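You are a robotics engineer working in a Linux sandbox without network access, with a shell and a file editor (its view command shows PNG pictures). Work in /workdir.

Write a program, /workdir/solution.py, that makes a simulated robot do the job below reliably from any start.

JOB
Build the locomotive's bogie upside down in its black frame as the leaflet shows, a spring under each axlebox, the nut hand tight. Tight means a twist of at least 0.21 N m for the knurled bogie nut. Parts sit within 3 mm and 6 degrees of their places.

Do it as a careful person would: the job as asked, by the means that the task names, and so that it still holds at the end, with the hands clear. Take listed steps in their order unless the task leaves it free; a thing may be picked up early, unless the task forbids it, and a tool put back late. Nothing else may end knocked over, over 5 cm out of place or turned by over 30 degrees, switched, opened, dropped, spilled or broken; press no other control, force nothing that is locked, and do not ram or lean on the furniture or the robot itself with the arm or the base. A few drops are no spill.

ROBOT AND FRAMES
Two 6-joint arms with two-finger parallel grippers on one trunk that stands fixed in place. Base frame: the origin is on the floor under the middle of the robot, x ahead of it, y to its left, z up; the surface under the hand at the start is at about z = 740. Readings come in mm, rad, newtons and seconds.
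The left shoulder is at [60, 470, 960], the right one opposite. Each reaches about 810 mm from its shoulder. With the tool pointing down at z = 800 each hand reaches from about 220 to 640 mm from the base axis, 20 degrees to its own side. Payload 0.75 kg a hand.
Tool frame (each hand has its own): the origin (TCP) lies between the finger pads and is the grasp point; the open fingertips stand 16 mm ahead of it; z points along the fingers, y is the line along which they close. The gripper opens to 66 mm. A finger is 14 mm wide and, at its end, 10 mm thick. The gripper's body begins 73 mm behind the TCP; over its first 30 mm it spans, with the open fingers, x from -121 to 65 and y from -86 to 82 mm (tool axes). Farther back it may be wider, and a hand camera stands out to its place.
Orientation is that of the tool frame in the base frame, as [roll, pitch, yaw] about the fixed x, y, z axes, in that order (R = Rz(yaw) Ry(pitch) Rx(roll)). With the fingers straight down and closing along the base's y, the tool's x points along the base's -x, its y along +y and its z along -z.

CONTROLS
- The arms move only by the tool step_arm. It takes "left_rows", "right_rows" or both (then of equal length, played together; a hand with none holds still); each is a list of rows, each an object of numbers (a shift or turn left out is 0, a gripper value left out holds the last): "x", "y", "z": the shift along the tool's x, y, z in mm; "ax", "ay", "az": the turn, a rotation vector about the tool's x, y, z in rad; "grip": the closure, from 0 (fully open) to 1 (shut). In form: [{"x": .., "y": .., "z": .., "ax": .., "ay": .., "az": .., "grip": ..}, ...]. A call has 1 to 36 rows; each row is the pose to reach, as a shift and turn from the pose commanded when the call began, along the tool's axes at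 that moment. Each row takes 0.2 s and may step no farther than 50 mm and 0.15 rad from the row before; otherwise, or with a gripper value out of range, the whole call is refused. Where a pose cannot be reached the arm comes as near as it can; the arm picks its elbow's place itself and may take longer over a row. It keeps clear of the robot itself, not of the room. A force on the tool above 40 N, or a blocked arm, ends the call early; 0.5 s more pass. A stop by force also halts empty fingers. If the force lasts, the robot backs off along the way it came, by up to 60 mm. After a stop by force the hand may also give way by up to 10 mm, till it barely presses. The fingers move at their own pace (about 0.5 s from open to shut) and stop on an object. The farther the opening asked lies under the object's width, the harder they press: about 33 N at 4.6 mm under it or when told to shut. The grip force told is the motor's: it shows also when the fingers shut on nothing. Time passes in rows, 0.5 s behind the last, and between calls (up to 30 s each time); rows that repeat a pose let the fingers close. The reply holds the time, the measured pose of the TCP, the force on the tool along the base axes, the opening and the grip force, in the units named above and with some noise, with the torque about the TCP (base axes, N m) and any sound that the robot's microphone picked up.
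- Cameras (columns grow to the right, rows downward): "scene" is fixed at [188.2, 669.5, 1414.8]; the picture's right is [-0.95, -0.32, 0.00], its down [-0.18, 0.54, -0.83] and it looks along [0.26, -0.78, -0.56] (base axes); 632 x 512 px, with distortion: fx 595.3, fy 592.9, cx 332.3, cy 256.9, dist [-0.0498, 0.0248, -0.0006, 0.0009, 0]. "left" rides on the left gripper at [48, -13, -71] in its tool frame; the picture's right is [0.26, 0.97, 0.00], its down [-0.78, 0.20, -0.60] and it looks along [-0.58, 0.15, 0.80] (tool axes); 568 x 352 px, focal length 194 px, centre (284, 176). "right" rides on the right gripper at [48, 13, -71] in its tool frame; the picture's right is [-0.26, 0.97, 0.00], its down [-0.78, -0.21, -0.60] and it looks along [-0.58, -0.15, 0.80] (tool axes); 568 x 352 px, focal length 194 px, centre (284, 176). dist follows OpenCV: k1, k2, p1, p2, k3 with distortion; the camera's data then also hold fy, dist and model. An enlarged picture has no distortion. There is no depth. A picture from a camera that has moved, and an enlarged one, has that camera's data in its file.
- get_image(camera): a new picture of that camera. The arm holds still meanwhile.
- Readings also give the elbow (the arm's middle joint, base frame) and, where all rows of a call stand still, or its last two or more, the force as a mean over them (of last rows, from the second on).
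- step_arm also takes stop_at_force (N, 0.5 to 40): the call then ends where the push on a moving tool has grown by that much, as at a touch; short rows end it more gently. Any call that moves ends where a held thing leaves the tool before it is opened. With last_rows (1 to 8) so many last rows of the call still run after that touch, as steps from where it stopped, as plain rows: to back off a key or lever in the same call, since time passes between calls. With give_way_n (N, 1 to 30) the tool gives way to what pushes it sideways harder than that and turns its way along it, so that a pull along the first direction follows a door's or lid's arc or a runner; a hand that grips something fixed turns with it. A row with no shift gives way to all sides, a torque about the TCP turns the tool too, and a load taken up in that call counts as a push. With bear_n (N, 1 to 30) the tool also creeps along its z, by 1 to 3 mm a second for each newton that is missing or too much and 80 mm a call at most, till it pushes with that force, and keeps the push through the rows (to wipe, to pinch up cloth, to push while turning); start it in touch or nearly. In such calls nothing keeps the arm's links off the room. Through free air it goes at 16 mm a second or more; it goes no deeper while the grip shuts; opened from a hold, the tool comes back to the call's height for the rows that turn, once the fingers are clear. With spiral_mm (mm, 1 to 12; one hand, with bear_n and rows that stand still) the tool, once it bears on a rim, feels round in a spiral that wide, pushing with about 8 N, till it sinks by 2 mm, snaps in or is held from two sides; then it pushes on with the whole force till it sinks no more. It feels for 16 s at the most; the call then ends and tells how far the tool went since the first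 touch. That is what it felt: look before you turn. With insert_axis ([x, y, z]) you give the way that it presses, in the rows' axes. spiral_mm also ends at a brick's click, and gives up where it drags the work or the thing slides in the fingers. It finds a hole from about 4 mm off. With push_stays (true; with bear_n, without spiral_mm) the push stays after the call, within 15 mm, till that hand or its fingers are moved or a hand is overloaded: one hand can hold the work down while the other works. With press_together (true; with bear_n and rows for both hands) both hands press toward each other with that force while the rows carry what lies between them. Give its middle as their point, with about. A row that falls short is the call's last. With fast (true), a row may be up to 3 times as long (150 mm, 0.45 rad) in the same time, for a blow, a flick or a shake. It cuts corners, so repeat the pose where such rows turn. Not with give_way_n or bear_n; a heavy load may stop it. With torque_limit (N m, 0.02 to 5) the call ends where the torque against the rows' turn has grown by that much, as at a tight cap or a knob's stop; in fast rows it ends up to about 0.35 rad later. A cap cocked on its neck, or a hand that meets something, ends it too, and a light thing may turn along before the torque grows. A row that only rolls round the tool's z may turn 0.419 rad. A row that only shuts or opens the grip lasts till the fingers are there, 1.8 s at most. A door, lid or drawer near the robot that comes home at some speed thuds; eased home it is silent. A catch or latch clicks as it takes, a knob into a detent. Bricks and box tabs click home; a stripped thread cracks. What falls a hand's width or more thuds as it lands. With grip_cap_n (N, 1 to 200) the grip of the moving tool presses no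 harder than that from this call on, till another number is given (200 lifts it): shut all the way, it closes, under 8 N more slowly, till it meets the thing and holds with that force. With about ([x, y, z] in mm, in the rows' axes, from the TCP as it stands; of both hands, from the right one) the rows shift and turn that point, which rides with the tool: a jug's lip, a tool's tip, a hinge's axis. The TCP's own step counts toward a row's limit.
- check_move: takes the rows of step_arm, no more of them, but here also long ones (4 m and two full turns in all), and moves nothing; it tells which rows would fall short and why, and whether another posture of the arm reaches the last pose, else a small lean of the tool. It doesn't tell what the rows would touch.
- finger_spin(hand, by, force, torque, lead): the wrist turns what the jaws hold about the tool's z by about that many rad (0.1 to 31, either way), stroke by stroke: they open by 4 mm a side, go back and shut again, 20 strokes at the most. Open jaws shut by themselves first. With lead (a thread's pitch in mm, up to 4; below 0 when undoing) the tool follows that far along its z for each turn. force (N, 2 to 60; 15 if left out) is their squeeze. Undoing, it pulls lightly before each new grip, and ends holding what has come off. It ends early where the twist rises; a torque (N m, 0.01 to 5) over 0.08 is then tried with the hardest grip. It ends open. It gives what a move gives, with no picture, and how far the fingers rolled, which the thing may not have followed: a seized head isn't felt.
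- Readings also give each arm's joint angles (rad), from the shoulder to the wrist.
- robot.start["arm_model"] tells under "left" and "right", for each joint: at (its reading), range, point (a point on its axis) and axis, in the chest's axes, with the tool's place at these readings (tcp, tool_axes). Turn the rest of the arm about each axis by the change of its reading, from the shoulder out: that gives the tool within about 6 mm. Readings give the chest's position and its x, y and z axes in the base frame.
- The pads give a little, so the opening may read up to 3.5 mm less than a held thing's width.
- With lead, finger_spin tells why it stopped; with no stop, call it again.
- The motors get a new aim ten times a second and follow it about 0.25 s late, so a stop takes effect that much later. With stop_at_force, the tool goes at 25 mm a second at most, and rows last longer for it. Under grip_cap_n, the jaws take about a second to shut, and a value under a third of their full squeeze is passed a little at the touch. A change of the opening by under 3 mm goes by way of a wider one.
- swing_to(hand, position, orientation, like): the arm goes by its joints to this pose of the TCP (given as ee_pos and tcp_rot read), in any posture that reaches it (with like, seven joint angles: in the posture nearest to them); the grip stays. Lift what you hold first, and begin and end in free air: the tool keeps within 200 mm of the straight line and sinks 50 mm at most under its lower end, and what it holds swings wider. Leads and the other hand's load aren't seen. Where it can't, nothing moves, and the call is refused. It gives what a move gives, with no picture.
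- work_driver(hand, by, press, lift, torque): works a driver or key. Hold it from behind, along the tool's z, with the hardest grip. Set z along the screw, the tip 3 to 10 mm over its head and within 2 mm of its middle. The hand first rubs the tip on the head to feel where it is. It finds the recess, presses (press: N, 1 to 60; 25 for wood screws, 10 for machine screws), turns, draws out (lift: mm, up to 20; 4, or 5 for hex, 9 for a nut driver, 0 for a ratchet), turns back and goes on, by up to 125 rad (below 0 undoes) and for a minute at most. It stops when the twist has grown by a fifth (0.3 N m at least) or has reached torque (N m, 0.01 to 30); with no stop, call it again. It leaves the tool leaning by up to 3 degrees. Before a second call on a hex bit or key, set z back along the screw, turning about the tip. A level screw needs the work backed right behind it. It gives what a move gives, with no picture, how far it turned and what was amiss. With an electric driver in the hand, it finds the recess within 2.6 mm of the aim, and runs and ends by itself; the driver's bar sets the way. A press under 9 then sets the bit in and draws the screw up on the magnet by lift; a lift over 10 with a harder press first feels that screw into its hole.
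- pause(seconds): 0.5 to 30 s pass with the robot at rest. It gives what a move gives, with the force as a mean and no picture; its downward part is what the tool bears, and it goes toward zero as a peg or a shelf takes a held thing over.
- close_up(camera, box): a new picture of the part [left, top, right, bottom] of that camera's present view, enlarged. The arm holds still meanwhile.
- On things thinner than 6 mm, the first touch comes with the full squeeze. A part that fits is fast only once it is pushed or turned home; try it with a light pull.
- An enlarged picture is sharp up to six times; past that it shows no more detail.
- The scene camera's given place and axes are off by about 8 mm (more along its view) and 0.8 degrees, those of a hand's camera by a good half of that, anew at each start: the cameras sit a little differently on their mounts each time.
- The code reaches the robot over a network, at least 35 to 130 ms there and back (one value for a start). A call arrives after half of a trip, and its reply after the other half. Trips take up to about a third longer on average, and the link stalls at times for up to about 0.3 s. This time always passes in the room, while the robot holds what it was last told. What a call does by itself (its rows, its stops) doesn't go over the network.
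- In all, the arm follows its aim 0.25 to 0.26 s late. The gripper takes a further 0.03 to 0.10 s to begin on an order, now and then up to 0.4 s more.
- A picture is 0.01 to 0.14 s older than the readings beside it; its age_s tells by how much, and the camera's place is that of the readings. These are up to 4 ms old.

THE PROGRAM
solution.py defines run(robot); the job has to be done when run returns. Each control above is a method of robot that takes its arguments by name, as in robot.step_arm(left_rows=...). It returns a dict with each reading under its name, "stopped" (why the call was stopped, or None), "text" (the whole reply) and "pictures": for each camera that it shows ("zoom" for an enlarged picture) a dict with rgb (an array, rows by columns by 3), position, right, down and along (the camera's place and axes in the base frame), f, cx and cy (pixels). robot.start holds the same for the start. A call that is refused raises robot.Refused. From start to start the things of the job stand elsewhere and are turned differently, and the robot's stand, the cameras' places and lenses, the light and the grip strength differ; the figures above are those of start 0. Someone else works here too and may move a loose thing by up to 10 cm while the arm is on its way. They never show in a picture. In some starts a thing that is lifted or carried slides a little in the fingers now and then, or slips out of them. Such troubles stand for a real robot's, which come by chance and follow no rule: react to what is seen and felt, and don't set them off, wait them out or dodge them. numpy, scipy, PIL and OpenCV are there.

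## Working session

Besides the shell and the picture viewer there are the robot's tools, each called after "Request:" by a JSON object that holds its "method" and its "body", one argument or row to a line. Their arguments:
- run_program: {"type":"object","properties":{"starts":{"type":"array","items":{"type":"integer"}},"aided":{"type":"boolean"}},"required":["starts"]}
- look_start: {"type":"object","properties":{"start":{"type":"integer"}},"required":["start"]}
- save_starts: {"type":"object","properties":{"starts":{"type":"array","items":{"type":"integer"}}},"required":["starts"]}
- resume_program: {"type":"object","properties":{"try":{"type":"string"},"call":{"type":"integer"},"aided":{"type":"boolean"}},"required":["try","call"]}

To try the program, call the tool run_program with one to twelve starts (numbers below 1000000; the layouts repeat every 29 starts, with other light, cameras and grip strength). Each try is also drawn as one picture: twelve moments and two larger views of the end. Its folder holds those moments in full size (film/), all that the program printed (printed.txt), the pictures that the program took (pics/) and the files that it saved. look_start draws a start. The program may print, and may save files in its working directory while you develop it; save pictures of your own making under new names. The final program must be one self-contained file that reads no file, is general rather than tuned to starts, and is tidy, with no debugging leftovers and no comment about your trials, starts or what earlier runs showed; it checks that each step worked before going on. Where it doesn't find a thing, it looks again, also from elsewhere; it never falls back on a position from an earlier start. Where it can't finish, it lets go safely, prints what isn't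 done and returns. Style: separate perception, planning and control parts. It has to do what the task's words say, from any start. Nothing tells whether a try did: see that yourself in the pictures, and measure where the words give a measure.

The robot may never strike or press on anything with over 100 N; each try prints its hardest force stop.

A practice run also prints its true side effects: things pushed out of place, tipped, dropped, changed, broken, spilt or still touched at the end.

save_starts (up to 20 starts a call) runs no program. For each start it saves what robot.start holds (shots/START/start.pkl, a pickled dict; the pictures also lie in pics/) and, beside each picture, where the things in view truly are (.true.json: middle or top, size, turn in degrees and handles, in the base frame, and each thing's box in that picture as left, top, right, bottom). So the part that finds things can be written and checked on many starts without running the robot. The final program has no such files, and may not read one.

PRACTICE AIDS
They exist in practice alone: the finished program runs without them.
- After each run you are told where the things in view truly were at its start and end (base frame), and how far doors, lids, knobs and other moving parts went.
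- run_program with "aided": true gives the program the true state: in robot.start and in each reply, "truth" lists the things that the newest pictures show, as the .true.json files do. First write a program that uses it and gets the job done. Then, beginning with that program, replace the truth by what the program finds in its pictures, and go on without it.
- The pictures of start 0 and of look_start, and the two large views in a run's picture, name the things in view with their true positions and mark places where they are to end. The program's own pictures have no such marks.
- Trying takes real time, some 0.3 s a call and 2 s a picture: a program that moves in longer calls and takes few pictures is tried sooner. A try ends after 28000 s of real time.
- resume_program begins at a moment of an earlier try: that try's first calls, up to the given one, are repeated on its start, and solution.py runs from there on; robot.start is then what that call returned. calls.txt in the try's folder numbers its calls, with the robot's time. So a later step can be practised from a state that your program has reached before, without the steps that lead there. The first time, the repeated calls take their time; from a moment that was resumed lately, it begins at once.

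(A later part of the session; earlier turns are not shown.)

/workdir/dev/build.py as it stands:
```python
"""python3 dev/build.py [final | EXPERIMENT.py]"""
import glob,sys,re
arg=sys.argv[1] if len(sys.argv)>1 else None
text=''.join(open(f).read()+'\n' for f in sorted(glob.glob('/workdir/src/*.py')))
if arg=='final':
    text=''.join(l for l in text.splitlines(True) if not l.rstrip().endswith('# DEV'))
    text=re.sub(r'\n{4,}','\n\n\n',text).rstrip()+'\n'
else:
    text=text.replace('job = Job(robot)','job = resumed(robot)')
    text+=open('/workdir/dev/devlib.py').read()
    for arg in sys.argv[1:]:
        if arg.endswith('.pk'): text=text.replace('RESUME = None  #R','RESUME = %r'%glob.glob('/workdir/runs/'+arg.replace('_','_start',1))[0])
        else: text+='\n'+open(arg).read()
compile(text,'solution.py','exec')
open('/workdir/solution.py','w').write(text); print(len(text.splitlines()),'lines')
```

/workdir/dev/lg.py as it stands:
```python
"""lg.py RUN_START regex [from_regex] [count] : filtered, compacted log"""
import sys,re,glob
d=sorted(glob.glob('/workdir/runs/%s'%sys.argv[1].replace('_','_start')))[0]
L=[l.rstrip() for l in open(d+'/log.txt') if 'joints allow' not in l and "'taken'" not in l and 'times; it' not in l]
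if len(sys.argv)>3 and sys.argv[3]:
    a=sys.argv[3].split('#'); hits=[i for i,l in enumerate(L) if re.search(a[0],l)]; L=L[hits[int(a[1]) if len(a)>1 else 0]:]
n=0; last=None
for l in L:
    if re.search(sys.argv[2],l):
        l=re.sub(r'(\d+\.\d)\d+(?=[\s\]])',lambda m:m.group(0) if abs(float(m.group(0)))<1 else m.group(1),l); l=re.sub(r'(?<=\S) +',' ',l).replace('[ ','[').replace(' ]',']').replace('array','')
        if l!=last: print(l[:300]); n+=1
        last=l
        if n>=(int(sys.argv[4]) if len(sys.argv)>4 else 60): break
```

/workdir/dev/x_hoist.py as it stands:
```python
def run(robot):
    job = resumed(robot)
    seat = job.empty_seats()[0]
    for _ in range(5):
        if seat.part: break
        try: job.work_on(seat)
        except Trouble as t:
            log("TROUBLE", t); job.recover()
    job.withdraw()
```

```bash
cd /workdir; python3 dev/lg.py 064_82 'SEATED|BARRED|down' | cut -c1-160 | head -22; python3 dev/build.py 064_82/job_0506.pk dev/x_hoist.py
```

```text
  down 0.28
  SEATED spring 0.64 125 [0.23 0.18 -0.67 0.39 0.29 0.]
  down 0.52
  SEATED spring 0.69 125 [-1.0 -0.29 -1.9 0.9 0.14 0.01]
  down 0.95
  SEATED spring 0.56 127 [-0.24 -0.26 -2.2 -0.17 0.09 -0.]
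  down 0.23
  SEATED spring 0.6 132 [-0.24 0.24 0.92 0.62 0.32 0.]
  down 0.31
  SEATED axlebox 0.6 363 [0.34 0.22 -2.4 -0.29 0.31 0.09]
  down 0.89
  SEATED axlebox 0.55 366 [-0.5 -0.27 -1.2 -0.84 -0.77 -0.15]
  down -0.34
  SEATED axlebox 0.6 385 [-0.04 -0.03 -4.0 0.35 1.1 0.04]
  SEATED axlebox 0.61 546 [0.02 0.97 -1.2 0.98 -2.4 -0.3]
  down -0.66
  SEATED axlebox 0.56 368 [0.21 -0.26 -3.3 0.44 1.1 0.06]
  down 8.33
  SEATED wheel set 0.73 500 [-0.54 0.43 -0.22 0.01 0.1 0.13]
3547 lines
```

Request:
{"method": "resume_program", "body": {
  "try": "064_start82",
  "call": 506
}}

```text
start 82: the program ran to its end; ended at 1213 s after 312 calls; force stops 0; side effects: none; picture: runs/066_start82/film.png
truly, at the start (base frame, mm): bogie frame middle [457.0, -347.0, 779.0], turned 84.0 degrees; bogie spring middle [377.0, 172.0, 757.0], turned 12.0 degrees; bronze axlebox middle [475.0, 211.0, 751.0], turned 172.0 degrees; bogie spring middle [321.0, 87.0, 747.0], turned 175.0 degrees; bronze axlebox middle [395.0, -204.0, 749.0], turned 108.0 degrees; bogie spring middle [342.0, -179.0, 747.0], turned -13.0 degrees; bronze axlebox middle [327.0, -47.0, 749.0], turned -33.0 degrees; bogie spring middle [428.0, 137.0, 757.0], turned 7.0 degrees; bronze axlebox middle [516.0, -164.0, 761.0], turned 18.0 degrees; wheel set middle [588.0, 159.0, 784.0], turned 92.0 degrees; wheel set middle [545.0, 14.0, 791.0], turned -90.0 degrees; keep plate middle [525.0, -100.0, 764.0], turned 0.0 degrees; thick washer middle [387.0, -95.0, 760.0], turned -90.0 degrees; knurled bogie nut middle [332.0, 32.0, 749.0], turned 36.0 degrees; bogie parts board middle [487.0, -5.0, 766.0], turned -90.0 degrees; bogie leaflet middle [779.0, -178.0, 873.0], turned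 -82.0 degrees
truly, at the end (base frame, mm): bogie frame middle [453.0, -356.0, 779.0], turned 85.0 degrees; bronze axlebox middle [478.0, -419.0, 779.0], turned 85.0 degrees; bogie spring middle [488.0, -299.0, 761.0], turned -147.0 degrees; bronze axlebox middle [428.0, -294.0, 779.0], turned -95.0 degrees; bronze axlebox middle [601.0, -437.0, 749.0], turned 134.0 degrees; bronze axlebox middle [418.0, -414.0, 779.0], turned 85.0 degrees; wheel set middle [588.0, 165.0, 784.0], turned 93.0 degrees; wheel set middle [459.0, -296.0, 782.0], turned 84.0 degrees; keep plate middle [525.0, -100.0, 764.0], turned 0.0 degrees; thick washer middle [387.0, -95.0, 760.0], turned -90.0 degrees; pivot pin middle [510.0, 480.0, 761.0], turned -90.0 degrees; valve bonnet middle [513.0, 415.0, 768.0], turned -90.0 degrees; copper washer middle [513.0, 350.0, 759.0], turned -90.0 degrees; whistle parts board middle [549.0, 465.0, 753.0], turned -90.0 degrees; spacer sleeve middle [583.0, 430.0, 771.0], turned -90.0 degrees; green t-shirt middle [507.0, -659.0, 773.0]
```

```bash
cd /workdir; python3 dev/lg.py 066_82 'PLAN|hoist|SEATED|BARRED|down|TROUBLE|LOST|PRESSED|LEVELLED|!!|UNDO|ASTRAY|held' | cut -c1-190 | head -70
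```

```text
PLAN wheel set right seat [547.1 18.7 791.3] [467.2 -283.8 789.6] cost 3.5 lean [46.6 15.4] 13.0 27.0 33.0 [0. 0. 6.] t 769.5 cpu 2.3
  hoist [563.9 31.5 870.3] [0.67 1.0 0.76 0.63 0.74 0.45] 1.9 [0.5, 0.1, -12.3]
  hoist [507.6 -305.8 932.] [0.06 1.0 0.75 0.91 2.1 -0.25] 0.05 [14.6, 1.5, -10.6]
  hoist [509.6 -306.3 1007.5] [0.06 0.86 0.71 0.91 2.1 -0.25] -0.21 [19.1, 0.6, -7.3]
  hoist [503.4 -295.9 935.8] [0.06 0.89 0.94 0.91 2.0 -0.26] -0.26 [3.1, -0.4, -1.0]
  hoist [506.8 -296.0 1008.4] [0.06 0.75 0.91 0.91 2.0 -0.25] -0.54 [5.7, 0.8, -11.2]
  hoist [493.3 -289.5 935.2] [0.06 0.78 1.1 0.9 1.8 -0.26] -0.7 [1.6, -0.1, 0.5]
  held 0.61 258 [0.32 -0.08 -0.39 0.05 2.2 0.19]
  held 0.68 256 [0.22 0.03 -0.05 -0.02 -3.7 -0.1]
  held 0.7 256 [-0.05 -0.01 -0.11 0. -0.11 0.02]
  BARRED 28.62
  held 0.69 255 [0.03 -0.03 0.08 0.04 -0.16 0.15]
  held 0.68 255 [-0.01 0.02 -0.07 0. -0.05 0.01]
  held 0.67 255 [0.03 -0.01 0.08 -0. 0.06 -0.02]
  BARRED 32.23
  held 0.65 229 [-1.5 -0.04 -0.32 0.04 -5.7 0.05]
  held 0.65 232 [-0.13 0.01 0.13 -0. -0.14 -0.03]
  held 0.67 227 [0.68 -0.02 -0.14 -0.01 -0.31 -0.08]
  down 10.37
  SEATED wheel set 0.57 474 [-2.7 -0.73 9.2 -1.2 -10.9 -0.71]
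  LEVELLED [-0.77 -0.69 4.1] [0.51 7.1 0.62] [-10.6, -4.2, -1.6]
  SEATED wheel set 0.46 471 [-4.1 -0.21 6.2 -1.1 -10.0 -1.0]
  LEVELLED [-0.21 0.04 5.4] [1.2 6.4 -0.78] [-11.6, -6.0, -1.9]
  SEATED wheel set 0.51 500 [-3.8 -0.24 6.3 -1.0 -9.6 -1.2]
  LEVELLED [1.9 -0.15 4.3] [1.1 5.7 -0.85] [-12.3, -5.0, -2.7]
  SEATED wheel set 0.48 417 [-3.8 -0.25 6.6 -1.1 -10.0 -1.1]
  UNSEATED
PLAN wheel set right table [466.8 -280.6 788.7] [592. -512. 779.] cost 0.51 lean [2.8 7.5] 13.0 27.0 33.0 [-0. 0. 6.] t 979.7 cpu 28.0
  held 0.63 218 [-1.3 -0.13 0.21 0.02 1.6 0.12]
  SEATED axlebox 0.69 417 [0.52 -0.15 -1.1 -0.87 -0.98 0.13]
  SEATED axlebox 0.32 420 [-0.9 0.74 -2.5 -0.94 0.2 -0.06]
  SEATED axlebox 0.28 535 [1.2 4.8 -2.5 1.9 1.1 1.0]
  SEATED axlebox 0.25 540 [0.1 0.81 -2.2 -1.0 -0.41 -0.18]
  UNSEATED
LOST axlebox [500.6 -283.8 779.3]
PLAN frame right table [464.0 -339.9 740.1] [456.5 -352.9 740.1] cost 0.40 lean [7.3 7.3] 11.8 25.8 25.8 [19.3 -30. 48.9] t 1043.7 cpu 33.9
PLAN axlebox right table [460.7 -299.3 749.3] [608. -432. 749.3] cost 1.9 lean [7.5 7.5] 30.0 34.6 39.0 [-0. 0. 19.] t 1077.2 cpu 34.8
  held 0.6 391 [-2.3 0.01 3.2 -0.96 -3.6 -0.1]
PLAN wheel set right seat [591.6 -513.0 779.] [461.8 -292.4 791.3] cost 0.29 lean [7.5 7.3] 13.0 27.0 33.0 [-0. 0. 6.] t 1106.7 cpu 36.4
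  held 0.64 238 [-1.3 -0.28 2.6 -0.01 -0.02 -0.09]
  held 0.68 228 [1.2 0.15 -1.4 0.02 1.2 0.16]
  down 8.87
  SEATED wheel set 0.73 515 [-0.73 0.05 -1.7 0.32 3.9 -0.01]
  PRESSED 3.7 [-1.6, -1.5, 11.8]
  SEATED wheel set 0.74 511 [0.18 0.53 -2.3 0.32 3.9 1.0]
  PRESSED 4.2 [-9.8, -4.1, 11.3]
  SEATED wheel set 0.74 533 [0.35 0.54 -2.2 0.31 3.8 1.0]
  PRESSED 4.0 [-6.0, -2.6, 10.4]
  SEATED wheel set 0.73 512 [0.6 0.55 -2.3 0.3 3.7 1.1]
  UNSEATED
```

```bash
cd /workdir; python3 dev/build.py
```

```text
3537 lines
```

Request:
{"method": "run_program", "body": {
  "starts": [87,88,89,90,91,92,93,94,95,96]
}}

```text
start 87: the program ran to its end; ended at 1340 s after 830 calls; force stops 0; side effects: none; picture: runs/067_start87/film.png
truly, at the start (base frame, mm): bogie frame middle [499.0, -334.0, 779.0], turned -14.0 degrees; bogie spring middle [357.0, 21.0, 757.0], turned 173.0 degrees; bronze axlebox middle [377.0, 73.0, 761.0], turned -30.0 degrees; bogie spring middle [283.0, 34.0, 746.0], turned -90.0 degrees; bronze axlebox middle [509.0, -159.0, 751.0], turned 3.0 degrees; bogie spring middle [385.0, 112.0, 757.0], turned -91.0 degrees; bronze axlebox middle [587.0, 23.0, 751.0], turned -115.0 degrees; bogie spring middle [283.0, 67.0, 746.0], turned -90.0 degrees; bronze axlebox middle [413.0, 204.0, 761.0], turned 25.0 degrees; wheel set middle [515.0, 220.0, 783.0], turned 138.0 degrees; wheel set middle [495.0, 64.0, 791.0], turned -90.0 degrees; keep plate middle [475.0, -50.0, 764.0], turned 0.0 degrees; thick washer middle [337.0, -45.0, 760.0], turned -90.0 degrees; knurled bogie nut middle [322.0, -259.0, 749.0], turned 37.0 degrees; bogie parts board middle [437.0, 44.0, 766.0], turned -90.0 degrees; whistle disc middle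 [459.0, 343.0, 758.0], turned -90.0 degrees
truly, at the end (base frame, mm): bogie frame middle [498.0, -335.0, 779.0], turned -14.0 degrees; bronze axlebox middle [447.0, -291.0, 779.0], turned -14.0 degrees; bronze axlebox middle [433.0, -349.0, 779.0], turned -14.0 degrees; bogie spring middle [563.0, -320.0, 761.0], turned -1.0 degrees; bronze axlebox middle [549.0, -378.0, 779.0], turned -14.0 degrees; wheel set middle [556.0, -350.0, 784.0], turned 166.0 degrees; wheel set middle [440.0, -320.0, 784.0], turned 166.0 degrees; keep plate middle [498.0, -334.0, 796.0], turned -14.0 degrees; thick washer middle [498.0, -334.0, 802.0], turned -119.0 degrees; knurled bogie nut middle [498.0, -335.0, 813.0], turned -4.0 degrees; valve bonnet middle [463.0, 465.0, 768.0], turned -90.0 degrees; pivot pin middle [460.0, 530.0, 761.0], turned -90.0 degrees; copper washer middle [463.0, 400.0, 759.0], turned -90.0 degrees; green t-shirt middle [457.0, -609.0, 773.0]; whistle disc middle [459.0, 343.0, 758.0], turned -90.0 degrees; whistle bell middle [533.0, 415.0, 773.0], turned -90.0 degrees
The bogie is built and its nut is tight.

start 88: the program ran to its end; ended at 1565 s after 952 calls; force stops 0; side effects: none; picture: runs/067_start88/film.png
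truly, at the start (base frame, mm): bogie frame middle [538.0, -312.0, 779.0], turned -115.0 degrees; bronze axlebox middle [397.0, 54.0, 761.0], turned -69.0 degrees; bogie spring middle [346.0, 20.0, 747.0], turned -72.0 degrees; bronze axlebox middle [450.0, 248.0, 749.0], turned -171.0 degrees; bogie spring middle [525.0, -142.0, 747.0], turned 34.0 degrees; bronze axlebox middle [333.0, 136.0, 751.0], turned 109.0 degrees; bogie spring middle [579.0, -166.0, 747.0], turned -35.0 degrees; bronze axlebox middle [395.0, 99.0, 761.0], turned -168.0 degrees; wheel set middle [545.0, 170.0, 791.0], turned -90.0 degrees; wheel set middle [545.0, 65.0, 791.0], turned -90.0 degrees; keep plate middle [525.0, -50.0, 764.0], turned 0.0 degrees; thick washer middle [387.0, -45.0, 760.0], turned -90.0 degrees; knurled bogie nut middle [347.0, -176.0, 749.0], turned 84.0 degrees; bogie parts board middle [487.0, 45.0, 766.0], turned -90.0 degrees
truly, at the end (base frame, mm): bogie frame middle [536.0, -313.0, 779.0], turned -115.0 degrees; bronze axlebox middle [534.0, -246.0, 779.0], turned -115.0 degrees; bogie spring middle [535.0, -246.0, 761.0], turned -7.0 degrees; bronze axlebox middle [538.0, -380.0, 779.0], turned 65.0 degrees; bronze axlebox middle [483.0, -355.0, 779.0], turned 65.0 degrees; bronze axlebox middle [588.0, -271.0, 779.0], turned 65.0 degrees; wheel set middle [510.0, -367.0, 784.0], turned -115.0 degrees; wheel set middle [560.0, -258.0, 784.0], turned -115.0 degrees; keep plate middle [536.0, -313.0, 796.0], turned -115.0 degrees; thick washer middle [536.0, -313.0, 802.0], turned -114.0 degrees; knurled bogie nut middle [536.0, -313.0, 813.0], turned 40.0 degrees; valve bonnet middle [513.0, 465.0, 768.0], turned -90.0 degrees; pivot pin middle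 [510.0, 530.0, 761.0], turned -90.0 degrees; copper washer middle [513.0, 400.0, 759.0], turned -90.0 degrees; green t-shirt middle [507.0, -609.0, 773.0]; whistle disc middle [509.0, 343.0, 758.0], turned -90.0 degrees
The bogie is built and its nut is tight.

start 89: the program ran to its end; ended at 1393 s after 847 calls; force stops 1, the hardest at 40 N; side effects: none; picture: runs/067_start89/film.png
truly, at the start (base frame, mm): bogie frame middle [512.0, -227.0, 779.0], turned 10.0 degrees; bogie spring middle [343.0, -9.0, 747.0], turned -158.0 degrees; bronze axlebox middle [400.0, 175.0, 761.0], turned 74.0 degrees; bogie spring middle [341.0, 114.0, 747.0], turned 149.0 degrees; bronze axlebox middle [642.0, 153.0, 751.0], turned 94.0 degrees; bogie spring middle [345.0, 199.0, 746.0], turned 90.0 degrees; bronze axlebox middle [427.0, 104.0, 761.0], turned -15.0 degrees; bogie spring middle [323.0, -105.0, 747.0], turned 114.0 degrees; bronze axlebox middle [317.0, 238.0, 751.0], turned -118.0 degrees; wheel set middle [545.0, 169.0, 791.0], turned -90.0 degrees; wheel set middle [545.0, 64.0, 791.0], turned -90.0 degrees; keep plate middle [525.0, -50.0, 764.0], turned 0.0 degrees; thick washer middle [387.0, -45.0, 760.0], turned -90.0 degrees; knurled bogie nut middle [479.0, -128.0, 759.0], turned 7.0 degrees; bogie parts board middle [487.0, 45.0, 766.0], turned -90.0 degrees; bogie leaflet middle [754.0, -100.0, 873.0], turned -89.0 degrees
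truly, at the end (base frame, mm): bogie frame middle [511.0, -227.0, 779.0], turned 9.0 degrees; bronze axlebox middle [574.0, -247.0, 779.0], turned 9.0 degrees; bogie spring middle [446.0, -207.0, 761.0], turned 83.0 degrees; bogie spring middle [456.0, -266.0, 761.0], turned -157.0 degrees; bronze axlebox middle [565.0, -188.0, 779.0], turned 9.0 degrees; bronze axlebox middle [447.0, -206.0, 779.0], turned -171.0 degrees; wheel set middle [570.0, -218.0, 784.0], turned -171.0 degrees; wheel set middle [451.0, -237.0, 784.0], turned -171.0 degrees; keep plate middle [510.0, -227.0, 796.0], turned -171.0 degrees; thick washer middle [511.0, -227.0, 802.0], turned -126.0 degrees; knurled bogie nut middle [511.0, -227.0, 813.0], turned -47.0 degrees; valve bonnet middle [513.0, 465.0, 768.0], turned -90.0 degrees; pivot pin middle [510.0, 530.0, 761.0], turned -90.0 degrees; copper washer middle [513.0, 400.0, 759.0], turned -90.0 degrees; green t-shirt middle [507.0, -609.0, 773.0]; whistle disc middle [509.0, 343.0, 758.0], turned -90.0 degrees
The bogie is built and its nut is tight.

start 90: the program ran to its end; ended at 437 s after 241 calls; force stops 0; side effects: none; picture: runs/067_start90/film.png
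truly, at the start (base frame, mm): bogie frame middle [393.0, -369.0, 779.0], turned -94.0 degrees; bogie spring middle [261.0, -135.0, 747.0], turned 82.0 degrees; bronze axlebox middle [407.0, 32.0, 761.0], turned 99.0 degrees; bogie spring middle [279.0, -59.0, 747.0], turned -13.0 degrees; bronze axlebox middle [475.0, -166.0, 761.0], turned -131.0 degrees; bogie spring middle [511.0, -232.0, 747.0], turned 158.0 degrees; bronze axlebox middle [568.0, -198.0, 756.0], turned -121.0 degrees; bogie spring middle [580.0, 87.0, 747.0], turned 152.0 degrees; bronze axlebox middle [290.0, 179.0, 751.0], turned -26.0 degrees; wheel set middle [495.0, 119.0, 791.0], turned -90.0 degrees; wheel set middle [495.0, 14.0, 791.0], turned -90.0 degrees; keep plate middle [475.0, -100.0, 764.0], turned 0.0 degrees; thick washer middle [337.0, -95.0, 760.0], turned -90.0 degrees; knurled bogie nut middle [378.0, -166.0, 759.0], turned 178.0 degrees; bogie parts board middle [437.0, -5.0, 766.0], turned -90.0 degrees; bogie leaflet middle [725.0, -293.0, 873.0], turned -95.0 degrees
truly, at the end (base frame, mm): bogie frame middle [393.0, -369.0, 779.0], turned -94.0 degrees; bogie spring middle [367.0, -307.0, 761.0], turned 164.0 degrees; bronze axlebox middle [407.0, 32.0, 761.0], turned 99.0 degrees; bogie spring middle [426.0, -311.0, 761.0], turned 59.0 degrees; bronze axlebox middle [475.0, -166.0, 761.0], turned -131.0 degrees; bogie spring middle [358.0, -427.0, 761.0], turned -141.0 degrees; bronze axlebox middle [568.0, -198.0, 756.0], turned -121.0 degrees; bogie spring middle [645.0, 16.0, 747.0], turned 145.0 degrees; bronze axlebox middle [290.0, 179.0, 751.0], turned -26.0 degrees; wheel set middle [557.0, -254.0, 779.0], turned -91.0 degrees; wheel set middle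 [495.0, 15.0, 791.0], turned -90.0 degrees; keep plate middle [475.0, -100.0, 764.0], turned 0.0 degrees; thick washer middle [337.0, -95.0, 760.0], turned -90.0 degrees; knurled bogie nut middle [378.0, -166.0, 759.0], turned 178.0 degrees; pivot pin middle [460.0, 480.0, 761.0], turned -90.0 degrees; valve bonnet middle [463.0, 415.0, 768.0], turned -90.0 degrees
Not done: the spring could not be fitted. Still to be fitted: spring, axlebox, axlebox, axlebox, axlebox, wheel set, wheel set, keep plate, washer, nut

start 91: the program crashed; ended at 69 s after 28 calls; force stops 0; side effects: none; picture: runs/067_start91/film.png
truly, at the start (base frame, mm): bogie frame middle [405.0, -324.0, 779.0], turned -48.0 degrees; bogie spring middle [524.0, 31.0, 757.0], turned -3.0 degrees; bronze axlebox middle [392.0, 154.0, 761.0], turned -180.0 degrees; bogie spring middle [477.0, -148.0, 746.0], turned -174.0 degrees; bronze axlebox middle [580.0, 215.0, 758.0], turned -167.0 degrees; bogie spring middle [594.0, 134.0, 747.0], turned -140.0 degrees; bronze axlebox middle [293.0, 90.0, 757.0], turned -176.0 degrees; bogie spring middle [537.0, -115.0, 757.0], turned 84.0 degrees; bronze axlebox middle [414.0, -144.0, 758.0], turned 87.0 degrees; wheel set middle [477.0, 268.0, 779.0], turned 94.0 degrees; wheel set middle [435.0, 113.0, 789.0], turned -90.0 degrees; keep plate middle [475.0, -50.0, 764.0], turned 0.0 degrees; thick washer middle [337.0, -45.0, 760.0], turned -90.0 degrees; knurled bogie nut middle [334.0, -171.0, 749.0], turned -26.0 degrees; bogie parts board middle [437.0, 45.0, 766.0], turned -90.0 degrees; whistle disc middle [459.0, 343.0, 758.0], turned -90.0 degrees
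truly, at the end (base frame, mm): bogie frame middle [405.0, -324.0, 779.0], turned -48.0 degrees; bogie spring middle [524.0, 31.0, 757.0], turned -3.0 degrees; bronze axlebox middle [392.0, 154.0, 761.0], turned -180.0 degrees; bogie spring middle [477.0, -148.0, 746.0], turned -174.0 degrees; bronze axlebox middle [580.0, 215.0, 758.0], turned -167.0 degrees; bogie spring middle [594.0, 134.0, 747.0], turned -140.0 degrees; bronze axlebox middle [293.0, 90.0, 757.0], turned -176.0 degrees; bogie spring middle [537.0, -115.0, 757.0], turned 84.0 degrees; bronze axlebox middle [414.0, -144.0, 758.0], turned 87.0 degrees; wheel set middle [477.0, 268.0, 779.0], turned 94.0 degrees; wheel set middle [435.0, 113.0, 789.0], turned -90.0 degrees; keep plate middle [475.0, -50.0, 764.0], turned 0.0 degrees; thick washer middle [337.0, -45.0, 760.0], turned -90.0 degrees; knurled bogie nut middle [334.0, -171.0, 749.0], turned -26.0 degrees; green t-shirt middle [457.0, -609.0, 773.0]; pivot pin middle [460.0, 530.0, 761.0], turned -90.0 degrees
Traceback (most recent call last):
  File "solution.py", line 3425, in run
    job.build()
    ~~~~~~~~~^^
  File "solution.py", line 2941, in build
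    self.get_to_know()
    ~~~~~~~~~~~~~~~~^^
  File "solution.py", line 2722, in get_to_know
    self.calibrate(arm)
    ~~~~~~~~~~~~~~^^^^^
  File "solution.py", line 2699, in calibrate
    for index, tool in enumerate(varied(arm, tools, 8)):
                                 ~~~~~~^^^^^^^^^^^^^^^
  File "solution.py", line 2639, in varied
    joints = arm.chain.joints(np.array(tools)) * vec(2, 3, 2, 2, 2, 0.8)
             ~~~~~~~~~~~~~~~~^^^^^^^^^^^^^^^^^
  File "solution.py", line 1499, in joints
    x, y, z = np.moveaxis(tools[..., :3, 3] - HAND * tools[..., :3, 2] - self.shoulder, -1, 0)
                          ~~~~~^^^^^^^^^^^^
IndexError: too many indices for array: array is 1-dimensional, but 2 were indexed

start 92: the program ran to its end; ended at 1077 s after 685 calls; force stops 0; side effects: none; picture: runs/067_start92/film.png
truly, at the start (base frame, mm): bogie frame middle [458.0, -433.0, 779.0], turned 80.0 degrees; bogie spring middle [376.0, 39.0, 757.0], turned 127.0 degrees; bronze axlebox middle [321.0, 106.0, 761.0], turned -166.0 degrees; bogie spring middle [278.0, -268.0, 747.0], turned 121.0 degrees; bronze axlebox middle [315.0, 45.0, 761.0], turned 21.0 degrees; bogie spring middle [368.0, 105.0, 757.0], turned 139.0 degrees; bronze axlebox middle [519.0, -252.0, 751.0], turned 8.0 degrees; bogie spring middle [394.0, -209.0, 757.0], turned -110.0 degrees; bronze axlebox middle [399.0, -12.0, 761.0], turned 27.0 degrees; wheel set middle [547.0, 140.0, 779.0], turned 73.0 degrees; wheel set middle [495.0, -36.0, 791.0], turned -90.0 degrees; keep plate middle [475.0, -150.0, 764.0], turned 0.0 degrees; thick washer middle [337.0, -145.0, 760.0], turned -90.0 degrees; knurled bogie nut middle [312.0, -334.0, 749.0], turned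 -101.0 degrees; bogie parts board middle [437.0, -55.0, 766.0], turned -90.0 degrees; whistle disc middle [459.0, 243.0, 758.0], turned -90.0 degrees
truly, at the end (base frame, mm): bogie frame middle [456.0, -433.0, 779.0], turned 80.0 degrees; bronze axlebox middle [476.0, -498.0, 779.0], turned 80.0 degrees; bronze axlebox middle [416.0, -487.0, 779.0], turned 80.0 degrees; bogie spring middle [475.0, -497.0, 761.0], turned -142.0 degrees; bronze axlebox middle [496.0, -379.0, 779.0], turned 80.0 degrees; wheel set middle [445.0, -492.0, 784.0], turned 80.0 degrees; wheel set middle [467.0, -374.0, 784.0], turned -101.0 degrees; keep plate middle [456.0, -434.0, 796.0], turned -100.0 degrees; thick washer middle [456.0, -434.0, 802.0], turned -146.0 degrees; knurled bogie nut middle [456.0, -433.0, 813.0], turned -168.0 degrees; pivot pin middle [460.0, 430.0, 761.0], turned -90.0 degrees; valve bonnet middle [463.0, 365.0, 768.0], turned -90.0 degrees; whistle parts board middle [499.0, 415.0, 753.0], turned -90.0 degrees; spacer sleeve middle [533.0, 380.0, 771.0], turned -90.0 degrees; acorn nut middle [539.0, 437.0, 763.0], turned -90.0 degrees; copper washer middle [463.0, 300.0, 759.0], turned -90.0 degrees
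The bogie is built and its nut is tight.

start 93: the program ran to its end; ended at 1278 s after 812 calls; force stops 0; side effects: none; picture: runs/067_start93/film.png
truly, at the start (base frame, mm): bogie frame middle [366.0, -264.0, 779.0], turned 10.0 degrees; bogie spring middle [287.0, 65.0, 747.0], turned 30.0 degrees; bronze axlebox middle [294.0, 143.0, 758.0], turned -25.0 degrees; bogie spring middle [341.0, 51.0, 757.0], turned -148.0 degrees; bronze axlebox middle [412.0, -165.0, 749.0], turned -152.0 degrees; bogie spring middle [553.0, -188.0, 747.0], turned 8.0 degrees; bronze axlebox middle [396.0, 251.0, 751.0], turned -164.0 degrees; bogie spring middle [382.0, 24.0, 757.0], turned -117.0 degrees; bronze axlebox middle [341.0, -173.0, 751.0], turned 44.0 degrees; wheel set middle [536.0, 194.0, 783.0], turned -172.0 degrees; wheel set middle [495.0, 64.0, 791.0], turned -90.0 degrees; keep plate middle [475.0, -50.0, 764.0], turned 0.0 degrees; thick washer middle [337.0, -45.0, 760.0], turned -90.0 degrees; knurled bogie nut middle [278.0, 21.0, 749.0], turned 79.0 degrees; bogie parts board middle [437.0, 45.0, 766.0], turned -90.0 degrees; whistle disc middle [459.0, 343.0, 758.0], turned -90.0 degrees
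truly, at the end (base frame, mm): bogie frame middle [365.0, -265.0, 779.0], turned 10.0 degrees; bronze axlebox middle [301.0, -246.0, 779.0], turned -170.0 degrees; bronze axlebox middle [429.0, -284.0, 779.0], turned 10.0 degrees; bronze axlebox middle [312.0, -305.0, 779.0], turned -170.0 degrees; bronze axlebox middle [419.0, -225.0, 779.0], turned 10.0 degrees; wheel set middle [307.0, -275.0, 784.0], turned -170.0 degrees; wheel set middle [424.0, -256.0, 784.0], turned 10.0 degrees; keep plate middle [366.0, -265.0, 796.0], turned 10.0 degrees; thick washer middle [365.0, -265.0, 802.0], turned -96.0 degrees; knurled bogie nut middle [365.0, -265.0, 813.0], turned 96.0 degrees; valve bonnet middle [463.0, 465.0, 768.0], turned -90.0 degrees; pivot pin middle [460.0, 530.0, 761.0], turned -90.0 degrees; copper washer middle [463.0, 400.0, 759.0], turned -90.0 degrees; green t-shirt middle [457.0, -609.0, 773.0]; whistle disc middle [459.0, 343.0, 758.0], turned -90.0 degrees; whistle bell middle [533.0, 415.0, 773.0], turned -90.0 degrees
The bogie is built and its nut is tight.

start 94: the program ran to its end; ended at 1609 s after 953 calls; force stops 0; side effects: none; picture: runs/067_start94/film.png
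truly, at the start (base frame, mm): bogie frame middle [491.0, -363.0, 779.0], turned -163.0 degrees; bronze axlebox middle [405.0, 247.0, 751.0], turned 104.0 degrees; bogie spring middle [583.0, 235.0, 747.0], turned 51.0 degrees; bronze axlebox middle [341.0, -56.0, 757.0], turned 38.0 degrees; bogie spring middle [358.0, -157.0, 747.0], turned -40.0 degrees; bronze axlebox middle [354.0, 216.0, 761.0], turned -83.0 degrees; bogie spring middle [442.0, 255.0, 747.0], turned -27.0 degrees; bronze axlebox middle [605.0, 60.0, 761.0], turned 91.0 degrees; wheel set middle [501.0, 145.0, 789.0], turned -1.0 degrees; wheel set middle [468.0, -219.0, 779.0], turned 43.0 degrees; keep plate middle [525.0, -50.0, 764.0], turned 0.0 degrees; thick washer middle [387.0, -45.0, 760.0], turned -90.0 degrees; knurled bogie nut middle [316.0, 74.0, 749.0], turned 49.0 degrees; bogie parts board middle [487.0, 45.0, 766.0], turned -90.0 degrees; whistle disc middle [509.0, 343.0, 758.0], turned -90.0 degrees; whistle bowl middle [577.0, 345.0, 799.0], turned -90.0 degrees
truly, at the end (base frame, mm): bogie frame middle [491.0, -364.0, 779.0], turned -163.0 degrees; bronze axlebox middle [443.0, -410.0, 779.0], turned -163.0 degrees; bogie spring middle [424.0, -353.0, 761.0], turned -24.0 degrees; bronze axlebox middle [539.0, -317.0, 779.0], turned 18.0 degrees; bogie spring middle [539.0, -317.0, 761.0], turned -82.0 degrees; bronze axlebox middle [424.0, -353.0, 779.0], turned 18.0 degrees; wheel set middle [434.0, -381.0, 784.0], turned 18.0 degrees; wheel set middle [548.0, -345.0, 784.0], turned 18.0 degrees; keep plate middle [491.0, -364.0, 796.0], turned -162.0 degrees; thick washer middle [491.0, -364.0, 802.0], turned -122.0 degrees; knurled bogie nut middle [491.0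, -364.0, 813.0], turned -114.0 degrees; valve bonnet middle [513.0, 465.0, 768.0], turned -90.0 degrees; pivot pin middle [510.0, 530.0, 761.0], turned -90.0 degrees; copper washer middle [513.0, 400.0, 759.0], turned -90.0 degrees; green t-shirt middle [507.0, -609.0, 773.0]; whistle disc middle [509.0, 343.0, 758.0], turned -90.0 degrees
The bogie is built and its nut is tight.

start 95: the program ran to its end; ended at 1342 s after 826 calls; force stops 0; side effects: none; picture: runs/067_start95/film.png
truly, at the start (base frame, mm): bogie frame middle [515.0, -371.0, 779.0], turned 162.0 degrees; bogie spring middle [373.0, 241.0, 746.0], turned 179.0 degrees; bronze axlebox middle [380.0, 153.0, 761.0], turned 41.0 degrees; bogie spring middle [337.0, 274.0, 747.0], turned -26.0 degrees; bronze axlebox middle [541.0, 256.0, 751.0], turned 171.0 degrees; bogie spring middle [597.0, -130.0, 757.0], turned 136.0 degrees; bronze axlebox middle [329.0, -45.0, 751.0], turned -69.0 degrees; bogie spring middle [501.0, -147.0, 747.0], turned -94.0 degrees; bronze axlebox middle [325.0, 63.0, 751.0], turned -130.0 degrees; wheel set middle [545.0, 170.0, 791.0], turned -90.0 degrees; wheel set middle [545.0, 65.0, 791.0], turned -90.0 degrees; keep plate middle [525.0, -50.0, 764.0], turned 0.0 degrees; thick washer middle [387.0, -45.0, 760.0], turned -90.0 degrees; knurled bogie nut middle [580.0, -267.0, 749.0], turned 175.0 degrees; bogie parts board middle [487.0, 45.0, 766.0], turned -90.0 degrees; bogie leaflet middle [783.0, -135.0, 873.0], turned -81.0 degrees
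truly, at the end (base frame, mm): bogie frame middle [515.0, -372.0, 779.0], turned 162.0 degrees; bogie spring middle [563.0, -419.0, 761.0], turned -91.0 degrees; bronze axlebox middle [563.0, -418.0, 779.0], turned 162.0 degrees; bogie spring middle [581.0, -361.0, 761.0], turned 150.0 degrees; bronze axlebox middle [449.0, -382.0, 779.0], turned 162.0 degrees; bronze axlebox middle [467.0, -325.0, 779.0], turned 162.0 degrees; wheel set middle [571.0, -391.0, 784.0], turned -18.0 degrees; wheel set middle [458.0, -354.0, 784.0], turned 163.0 degrees; keep plate middle [515.0, -372.0, 796.0], turned 163.0 degrees; thick washer middle [515.0, -372.0, 802.0], turned -109.0 degrees; knurled bogie nut middle [515.0, -372.0, 813.0], turned 170.0 degrees; valve bonnet middle [513.0, 465.0, 768.0], turned -90.0 degrees; pivot pin middle [510.0, 530.0, 761.0], turned -90.0 degrees; copper washer middle [513.0, 400.0, 759.0], turned -90.0 degrees; green t-shirt middle [507.0, -609.0, 773.0]; whistle disc middle [509.0, 343.0, 758.0], turned -90.0 degrees
The bogie is built and its nut is tight.

start 96: the program ran to its end; ended at 2112 s after 1283 calls; force stops 0; side effects: none; picture: runs/067_start96/film.png
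truly, at the start (base frame, mm): bogie frame middle [573.0, -409.0, 779.0], turned -179.0 degrees; bogie spring middle [504.0, 120.0, 757.0], turned -46.0 degrees; bronze axlebox middle [375.0, 81.0, 749.0], turned 57.0 degrees; bogie spring middle [391.0, -97.0, 747.0], turned 127.0 degrees; bronze axlebox middle [555.0, 81.0, 761.0], turned 28.0 degrees; bogie spring middle [378.0, -197.0, 747.0], turned 166.0 degrees; bronze axlebox middle [475.0, -284.0, 751.0], turned -67.0 degrees; bogie spring middle [493.0, -229.0, 747.0], turned 95.0 degrees; bronze axlebox middle [381.0, -155.0, 751.0], turned 109.0 degrees; wheel set middle [631.0, 209.0, 779.0], turned -100.0 degrees; wheel set middle [595.0, 14.0, 791.0], turned -90.0 degrees; keep plate middle [575.0, -100.0, 764.0], turned 0.0 degrees; thick washer middle [437.0, -95.0, 760.0], turned -90.0 degrees; knurled bogie nut middle [476.0, 28.0, 759.0], turned 52.0 degrees; valve bonnet middle [563.0, 415.0, 768.0], turned -90.0 degrees; whistle parts board middle [599.0, 465.0, 753.0], turned -90.0 degrees
truly, at the end (base frame, mm): bogie frame middle [573.0, -410.0, 779.0], turned -179.0 degrees; bronze axlebox middle [512.0, -382.0, 779.0], turned -179.0 degrees; bronze axlebox middle [513.0, -441.0, 779.0], turned 1.0 degrees; bronze axlebox middle [633.0, -439.0, 779.0], turned -179.0 degrees; wheel set middle [513.0, -412.0, 784.0], turned 1.0 degrees; wheel set middle [632.0, -410.0, 784.0], turned 1.0 degrees; keep plate middle [573.0, -410.0, 796.0], turned 1.0 degrees; thick washer middle [573.0, -411.0, 802.0], turned -134.0 degrees; knurled bogie nut middle [573.0, -410.0, 813.0], turned -10.0 degrees; pivot pin middle [560.0, 480.0, 761.0], turned -90.0 degrees; valve bonnet middle [563.0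, 415.0, 768.0], turned -90.0 degrees; copper washer middle [563.0, 350.0, 759.0], turned -90.0 degrees; green t-shirt middle [557.0, -659.0, 773.0]; whistle parts board middle [599.0, 465.0, 753.0], turned -90.0 degrees; whistle disc middle [559.0, 293.0, 758.0], turned -90.0 degrees; spacer sleeve middle [633.0, 430.0, 771.0], turned -90.0 degrees
The bogie is built and its nut is tight.
```

```bash
cd /workdir; python3 dev/lg.py 067_91 '.' | grep -v 'rows' | cut -c1-220 | tail -32; echo; python3 dev/lg.py 067_90 'PLAN|grip|DEAD|DRAG|TROUBLE|  board|END|LOST|adapt|  sight|stock|spot|doubt' 'PLAN wheel' | cut -c1-200 | head -50; python3 dev/lg.py 067_90 'PLAN|LOST' | cut -c1-150
```

```text
    view 1 f 194
    view 2 f 194
board left 0.56 0.84 253 [440.1 28.2 736.2]
    view 3 f 194
  view 0.93 183 [-0.71 0.49 1.3 -0.22 1.0 -2.2]
    view 4 f 194
  view 0.72 250 [-1.1 0.33 1.7 0.56 0.76 -2.0]
    view 5 f 194
  view 0.87 207 [-0.84 0.83 0.68 -0.02 1.5 -1.9]
    view 6 f 778
    view 7 f 778
  fingers 0.98
    view 8 f 194
  view 0.94 284 [-0.32 0.17 1.9 -0.92 0.85 -1.8]
    view 9 f 194
  view 0.9 267 [-0.84 0.25 1.4 -0. 1.0 0.16]
    view 10 f 194
  view 0.94 244 [-0.83 0.83 0.69 -0.02 1.5 1.7]
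    view 11 f 194
  view 0.77 284 [-0.29 0.16 2.0 -0.96 0.83 1.8]
    view 12 f 194
  view 0.92 224 [-1.1 0.32 1.7 0.56 0.76 2.1]
[2.0 0.69 2.4 1.0 1.4 1.2 0.95 1.4 2.8 0.95] [[0. -0.14 0.18 0.93 2.3 1.7 4.2 -2.6 -5.7 -0.03 -0.32 0.55]
 [-0. -0. 0. 0. 0. 0. -0. -0. 0. -0. 0. -0.]] {'board': ([431.88, 47.4 , 0.01])}
    view 13 f 194
    view 14 f 194
board right 0.51 0.72 216 [407.7 -5.2 744.3]
FINISHED t 66.7 cpu 8.8

PLAN wheel set right table [498.8 118.3 789.7] [560. -240. 779.] cost 7.7 lean [45. 0.] 11.0 25.0 31.0 [8.0 47.5 31.9] t 264.5 cpu 50.5
  sight 0.74 False [499.0 118.5 789.7] [0.2 0.11 -0.04]
  adapt [0.2 0.11 -0.04 -0. 0.21 0.23] [0.33] 33.18
  grip 0.13 10.5 11.0 [-0.57 0.17 -0.28 0.48 -1.4 -0.68]
PLAN spring left table [582.0 85.4 747.] [384. -16. 757.] cost 5.8 lean [29.9 30.] 11.7 16.3 20.7 [6.5 -0. 13.] t 150.4 cpu 56.1
  sight 0.68 True [583.6 84.9 747.0] [1.5 -0.45 0.01]
  adapt [1.5 -0.45 0.01 0.07 -0.05 0.] [1.9] 4.16
  grip 1.9 0.0 11.7 [1.6 -2.4 2.4 -1.6 -1.4 -0.68]
  board 0.95 130 [0.19 -0.01 0.01 0. -0. -0.01]
PLAN spring left table [583.6 84.9 747.0] [384. -16. 757.] cost 3.8 lean [30.0 30.] 11.7 16.3 20.7 [-6.5 0. 14.] t 363.1 cpu 57.9
  sight 0.04 True [581.1 93.2 747.] [-2.4 8.2 -0.01]
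  sight 0.02 True [578.1 89.2 747.] [-5.4 4.3 -0.01]
LOST spring [583.6 84.9 747.0]
  spot spring [647.9 14.6 754.] 0.82 [648.4 14.2 747.]
stock [('keep plate', ([478.26, -100.81, 764.0]), 0.86), ('wheel set', ([499.57, 13.92, 791.3]), 0.61), ('wheel set', ([560.88, -239.26, 779.]), 0.66), ('washer', ([340.88, -96.16, 759.9]), 0.91), ('n
DEAD END spring
  spot spring [642.1 11.9 754.] 0.79 [647.1 14.4 747.]
stock [('keep plate', ([478.26, -100.81, 764.0]), 0.86), ('wheel set', ([499.57, 13.92, 791.3]), 0.61), ('wheel set', ([560.88, -239.26, 779.]), 0.66), ('washer', ([340.88, -96.16, 759.9]), 0.91), ('n
DEAD END spring
  spot spring [642.2 12.0 754.] 0.79 [647.3 14.5 747.]
stock [('keep plate', ([478.26, -100.81, 764.0]), 0.86), ('wheel set', ([499.57, 13.92, 791.3]), 0.61), ('wheel set', ([560.88, -239.26, 779.]), 0.66), ('washer', ([340.88, -96.16, 759.9]), 0.91), ('n
DEAD END spring
END the spring could not be fitted
PLAN spring right seat [264.9 -136.2 747.] [372.0 -309.8 760.5] cost 1.2 lean [0.03 0.15] 11.7 25.7 20.7 [0. 0. 13.] t 137.2 cpu 35.8
PLAN spring right seat [282.5 -60.3 747.] [429.7 -313.1 761.9] cost 1.0 lean [0.05 0.38] 11.7 25.7 20.7 [0. 0. 13.] t 184.9 cpu 38.3
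PLAN spring right seat [514.5 -233.4 747.] [362.2 -428.5 761.2] cost 1.0 lean [0.09 0.28] 11.7 25.7 20.7 [0. 0. 13.] t 226.6 cpu 40.9
PLAN wheel set right table [498.8 118.3 789.7] [560. -240. 779.] cost 7.7 lean [45. 0.] 11.0 25.0 31.0 [8.0 47.5 31.9] t 264.5 cpu 50.5
PLAN spring left table [582.0 85.4 747.] [384. -16. 757.] cost 5.8 lean [29.9 30.] 11.7 16.3 20.7 [6.5 -0. 13.] t 150.4 cpu 56.1
PLAN spring left table [583.6 84.9 747.0] [384. -16. 757.] cost 3.8 lean [30.0 30.] 11.7 16.3 20.7 [-6.5 0. 14.] t 363.1 cpu 57.9
LOST spring [583.6 84.9 747.0]
```

```bash
cd /workdir; cat src/d_calib.py; sed -n 1,50p src/d_scene.py
```

```text
# ======================================================================================
# Perception: where the hands and their cameras truly are
# ======================================================================================

def flat_pose(x, y, yaw):
    return pose((x, y, TABLE), rot_z(yaw))


def yaw_of(place):
    return math.atan2(place[1, 0], place[0, 0])


def greenness(view):
    return view.tone[..., 1] - view.tone[..., 0]


def spot_board(view):
    """A first guess of the board's pose: where a mat-sized patch of green lies on the table."""
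    cell, rim = 5.0, 20.0
    x, y = np.meshgrid(np.arange(50, 1000, cell), np.arange(-600, 600, cell), indexing="ij")
    ground = np.dstack([x, y, np.full(x.shape, TABLE + BOARD_HEIGHT)])
    green = (greenness(view) > 0.06) & (np.abs(view.tone[..., 2] - view.tone[..., 1]) < 0.17)
    votes = view.sample(np.where(green, 1, -0.7).astype(np.float32), view.project(ground))
    votes *= view.sees(ground.reshape(-1, 3)).reshape(x.shape)
    u, v = np.meshgrid(*[np.arange(-250, 251, cell)] * 2, indexing="ij")
    guesses = []
    for yaw in np.radians(np.arange(-90, 90, 6)):
        outside = (np.abs(np.dstack([u, v]) @ rot_z(yaw)[:2, :2]) - MAT_HALF).max(2)
        pattern = np.where(outside < 0, 1, np.where(outside < rim, -1.5, 0)).astype(np.float32)
        match = cv2.filter2D(votes, -1, pattern, borderType=cv2.BORDER_CONSTANT) / (outside < 0).sum()
        best = np.unravel_index(match.argmax(), match.shape)
        guesses.append(Fit(flat_pose(x[best], y[best], yaw), float(match[best]), 0))
    return max(guesses, key=lambda guess: guess.score)


def fit_board(view, guess, rough):
    view = view.showing(greenness(view), 0.3)
    if not rough:
        return fit_edges(BOARD, guess, [view], spread(20, 0.1), (4, 3, 2, 2))
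    starts = [slide_search(BOARD, nudged(guess, np.r_[0, 0, 0, tilt]), view, 25).pose
              for tilt in (0 * EX, 0.07 * EX, -0.07 * EX, 0.07 * EY, -0.07 * EY)]
    return max((fit_edges(BOARD, start, [view], spread(30, 0.1), (16, 12, 9, 6, 4, 3, 2, 2)) for start in starts),
               key=lambda fit: fit.score)


def fit_fingers(views):
    shape, tool = fingers(round(views[0].gap)), views[0].tool
    bare = [copy.copy(view) for view in views]
    for view in bare:
        view.screens = []
    fits = [fit_edges(shape, slide_search(shape, tool, view, 70).pose, bare, spread(10, 0.01), (24, 16, 10, 6, 4, 3, 2))
            for view in bare]
    return max(fits, key=lambda fit: fit.score)


class Calibration:
    """Finds the joints' offsets and the cameras' mounts from sightings of things that lie flat."""

    def __init__(self, arms):
        self.arms = arms
        self.sightings, self.things = [], {}
        self.values = np.zeros((len(arms), 12))

    def add(self, arm, view, fit, name=None):
        """Note a fit of the named thing; without a name it is one of the arm's own fingers."""
        lever = np.eye(6)
        lever[:3, 3:] = np.cross(fit.pose[:3, 3] - view.eye, np.eye(3))
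        wobble = lever @ np.linalg.inv(spread(0.3, 0.001) if name else spread(0.05, 0.001)) @ lever.T
        doubt = np.linalg.inv(fit.information + spread(100, 1)) + wobble
        weight = np.linalg.cholesky(np.linalg.inv(doubt)).T
        self.sightings.append((self.arms.index(arm), view.joints, view.camera, fit.pose, weight, name))
        if name and name not in self.things:
            self.things[name] = vec(*fit.pose[:2, 3], yaw_of(fit.pose))

    def misfits(self, values, things):
        mounts = [nudged(arm.nominal_mount, v[6:]) for arm, v in zip(self.arms, values)]
        rows = []
        for index, joints, camera, seen, weight, name in self.sightings:
            thing = np.eye(4)
            if name:
                thing = inverse(self.arms[index].chain.tool(joints + values[index, :6])) @ flat_pose(*things[name])
            rows.append(weight @ difference(camera @ inverse(mounts[index]) @ thing, seen))
        return np.array(rows)

    def solve(self):
        count, usual = self.values.size, np.r_[[rad(2.5)] * 6, [3.5] * 3, [rad(0.5)] * 3]

        def unpack(x):
            return x[:count].reshape(-1, 12), dict(zip(self.things, x[count:].reshape(-1, 3)))

        def residuals(x):
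            rows = self.misfits(*unpack(x))
            rows /= (1 + (rows ** 2).sum(1, keepdims=True) / 30) ** 0.25
            return np.r_[rows.ravel(), (unpack(x)[0] / usual).ravel()]

        start = np.concatenate([self.values.ravel(), *self.things.values()])
        self.values, self.things = unpack(least_squares(residuals, start, x_scale="jac", max_nfev=12).x)
        for arm, v in zip(self.arms, self.values):
            arm.offsets, arm.mount = v[:6].copy(), nudged(arm.nominal_mount, v[6:])
        return np.linalg.norm(self.misfits(self.values, self.things), axis=1)

# ======================================================================================
# Perception: the table, and the parts on it
# ======================================================================================

GRID_LOW, CELL = vec(120.0, -760.0), 2.0
GRID = np.dstack(np.meshgrid(np.arange(GRID_LOW[0], 940, CELL), np.arange(GRID_LOW[1], 640, CELL), indexing="ij"))


def at(grid, points):
    """The values of a map of the table under the points."""
    cells = ((np.asarray(points)[..., :2] - GRID_LOW) / CELL + 0.5).astype(np.int32)
    return grid[np.clip(cells[..., 0], 0, grid.shape[0] - 1), np.clip(cells[..., 1], 0, grid.shape[1] - 1)]


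def disc(radius):
    return cv2.getStructuringElement(cv2.MORPH_ELLIPSE, (2 * round(radius) + 1,) * 2)


def patches(mask, least):
    """The connected patches of the mask that have at least so many cells: their mask and middles."""
    _, labels, stats, middles = cv2.connectedComponentsWithStats(mask.astype(np.uint8))
    large = [index for index in np.argsort(-stats[:, cv2.CC_STAT_AREA])
             if index and stats[index, cv2.CC_STAT_AREA] >= least]
    return np.isin(labels, large), middles[large]


def closed(mask, radius):
    return cv2.morphologyEx(mask.astype(np.uint8), cv2.MORPH_CLOSE, disc(radius)) > 0


def silhouettes(view, bodies, margin=0):
    """The pixels that the bodies (shape, pose) cover, widened by margin pixels."""
    mask = np.zeros(view.rgb.shape[:2], np.uint8)
    for shape, place in bodies:
        for hull in shape.hulls:
            points = apply(place, hull)
            points = points[view.local(points)[:, 2] > 1]
            if len(points) > 2:
                cv2.fillConvexPoly(mask, cv2.convexHull(view.project(points).round().astype(np.int32)), 1)
    return cv2.dilate(mask, disc(margin)) > 0


def own_fingers(view):
    return [(fingers(round(view.gap)), view.tool)]


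HOLDERS = {WASHER: (WASHER_REST, 4.0), KEEP_PLATE: (KEEP_PLATE_REST, 30.0)}
```

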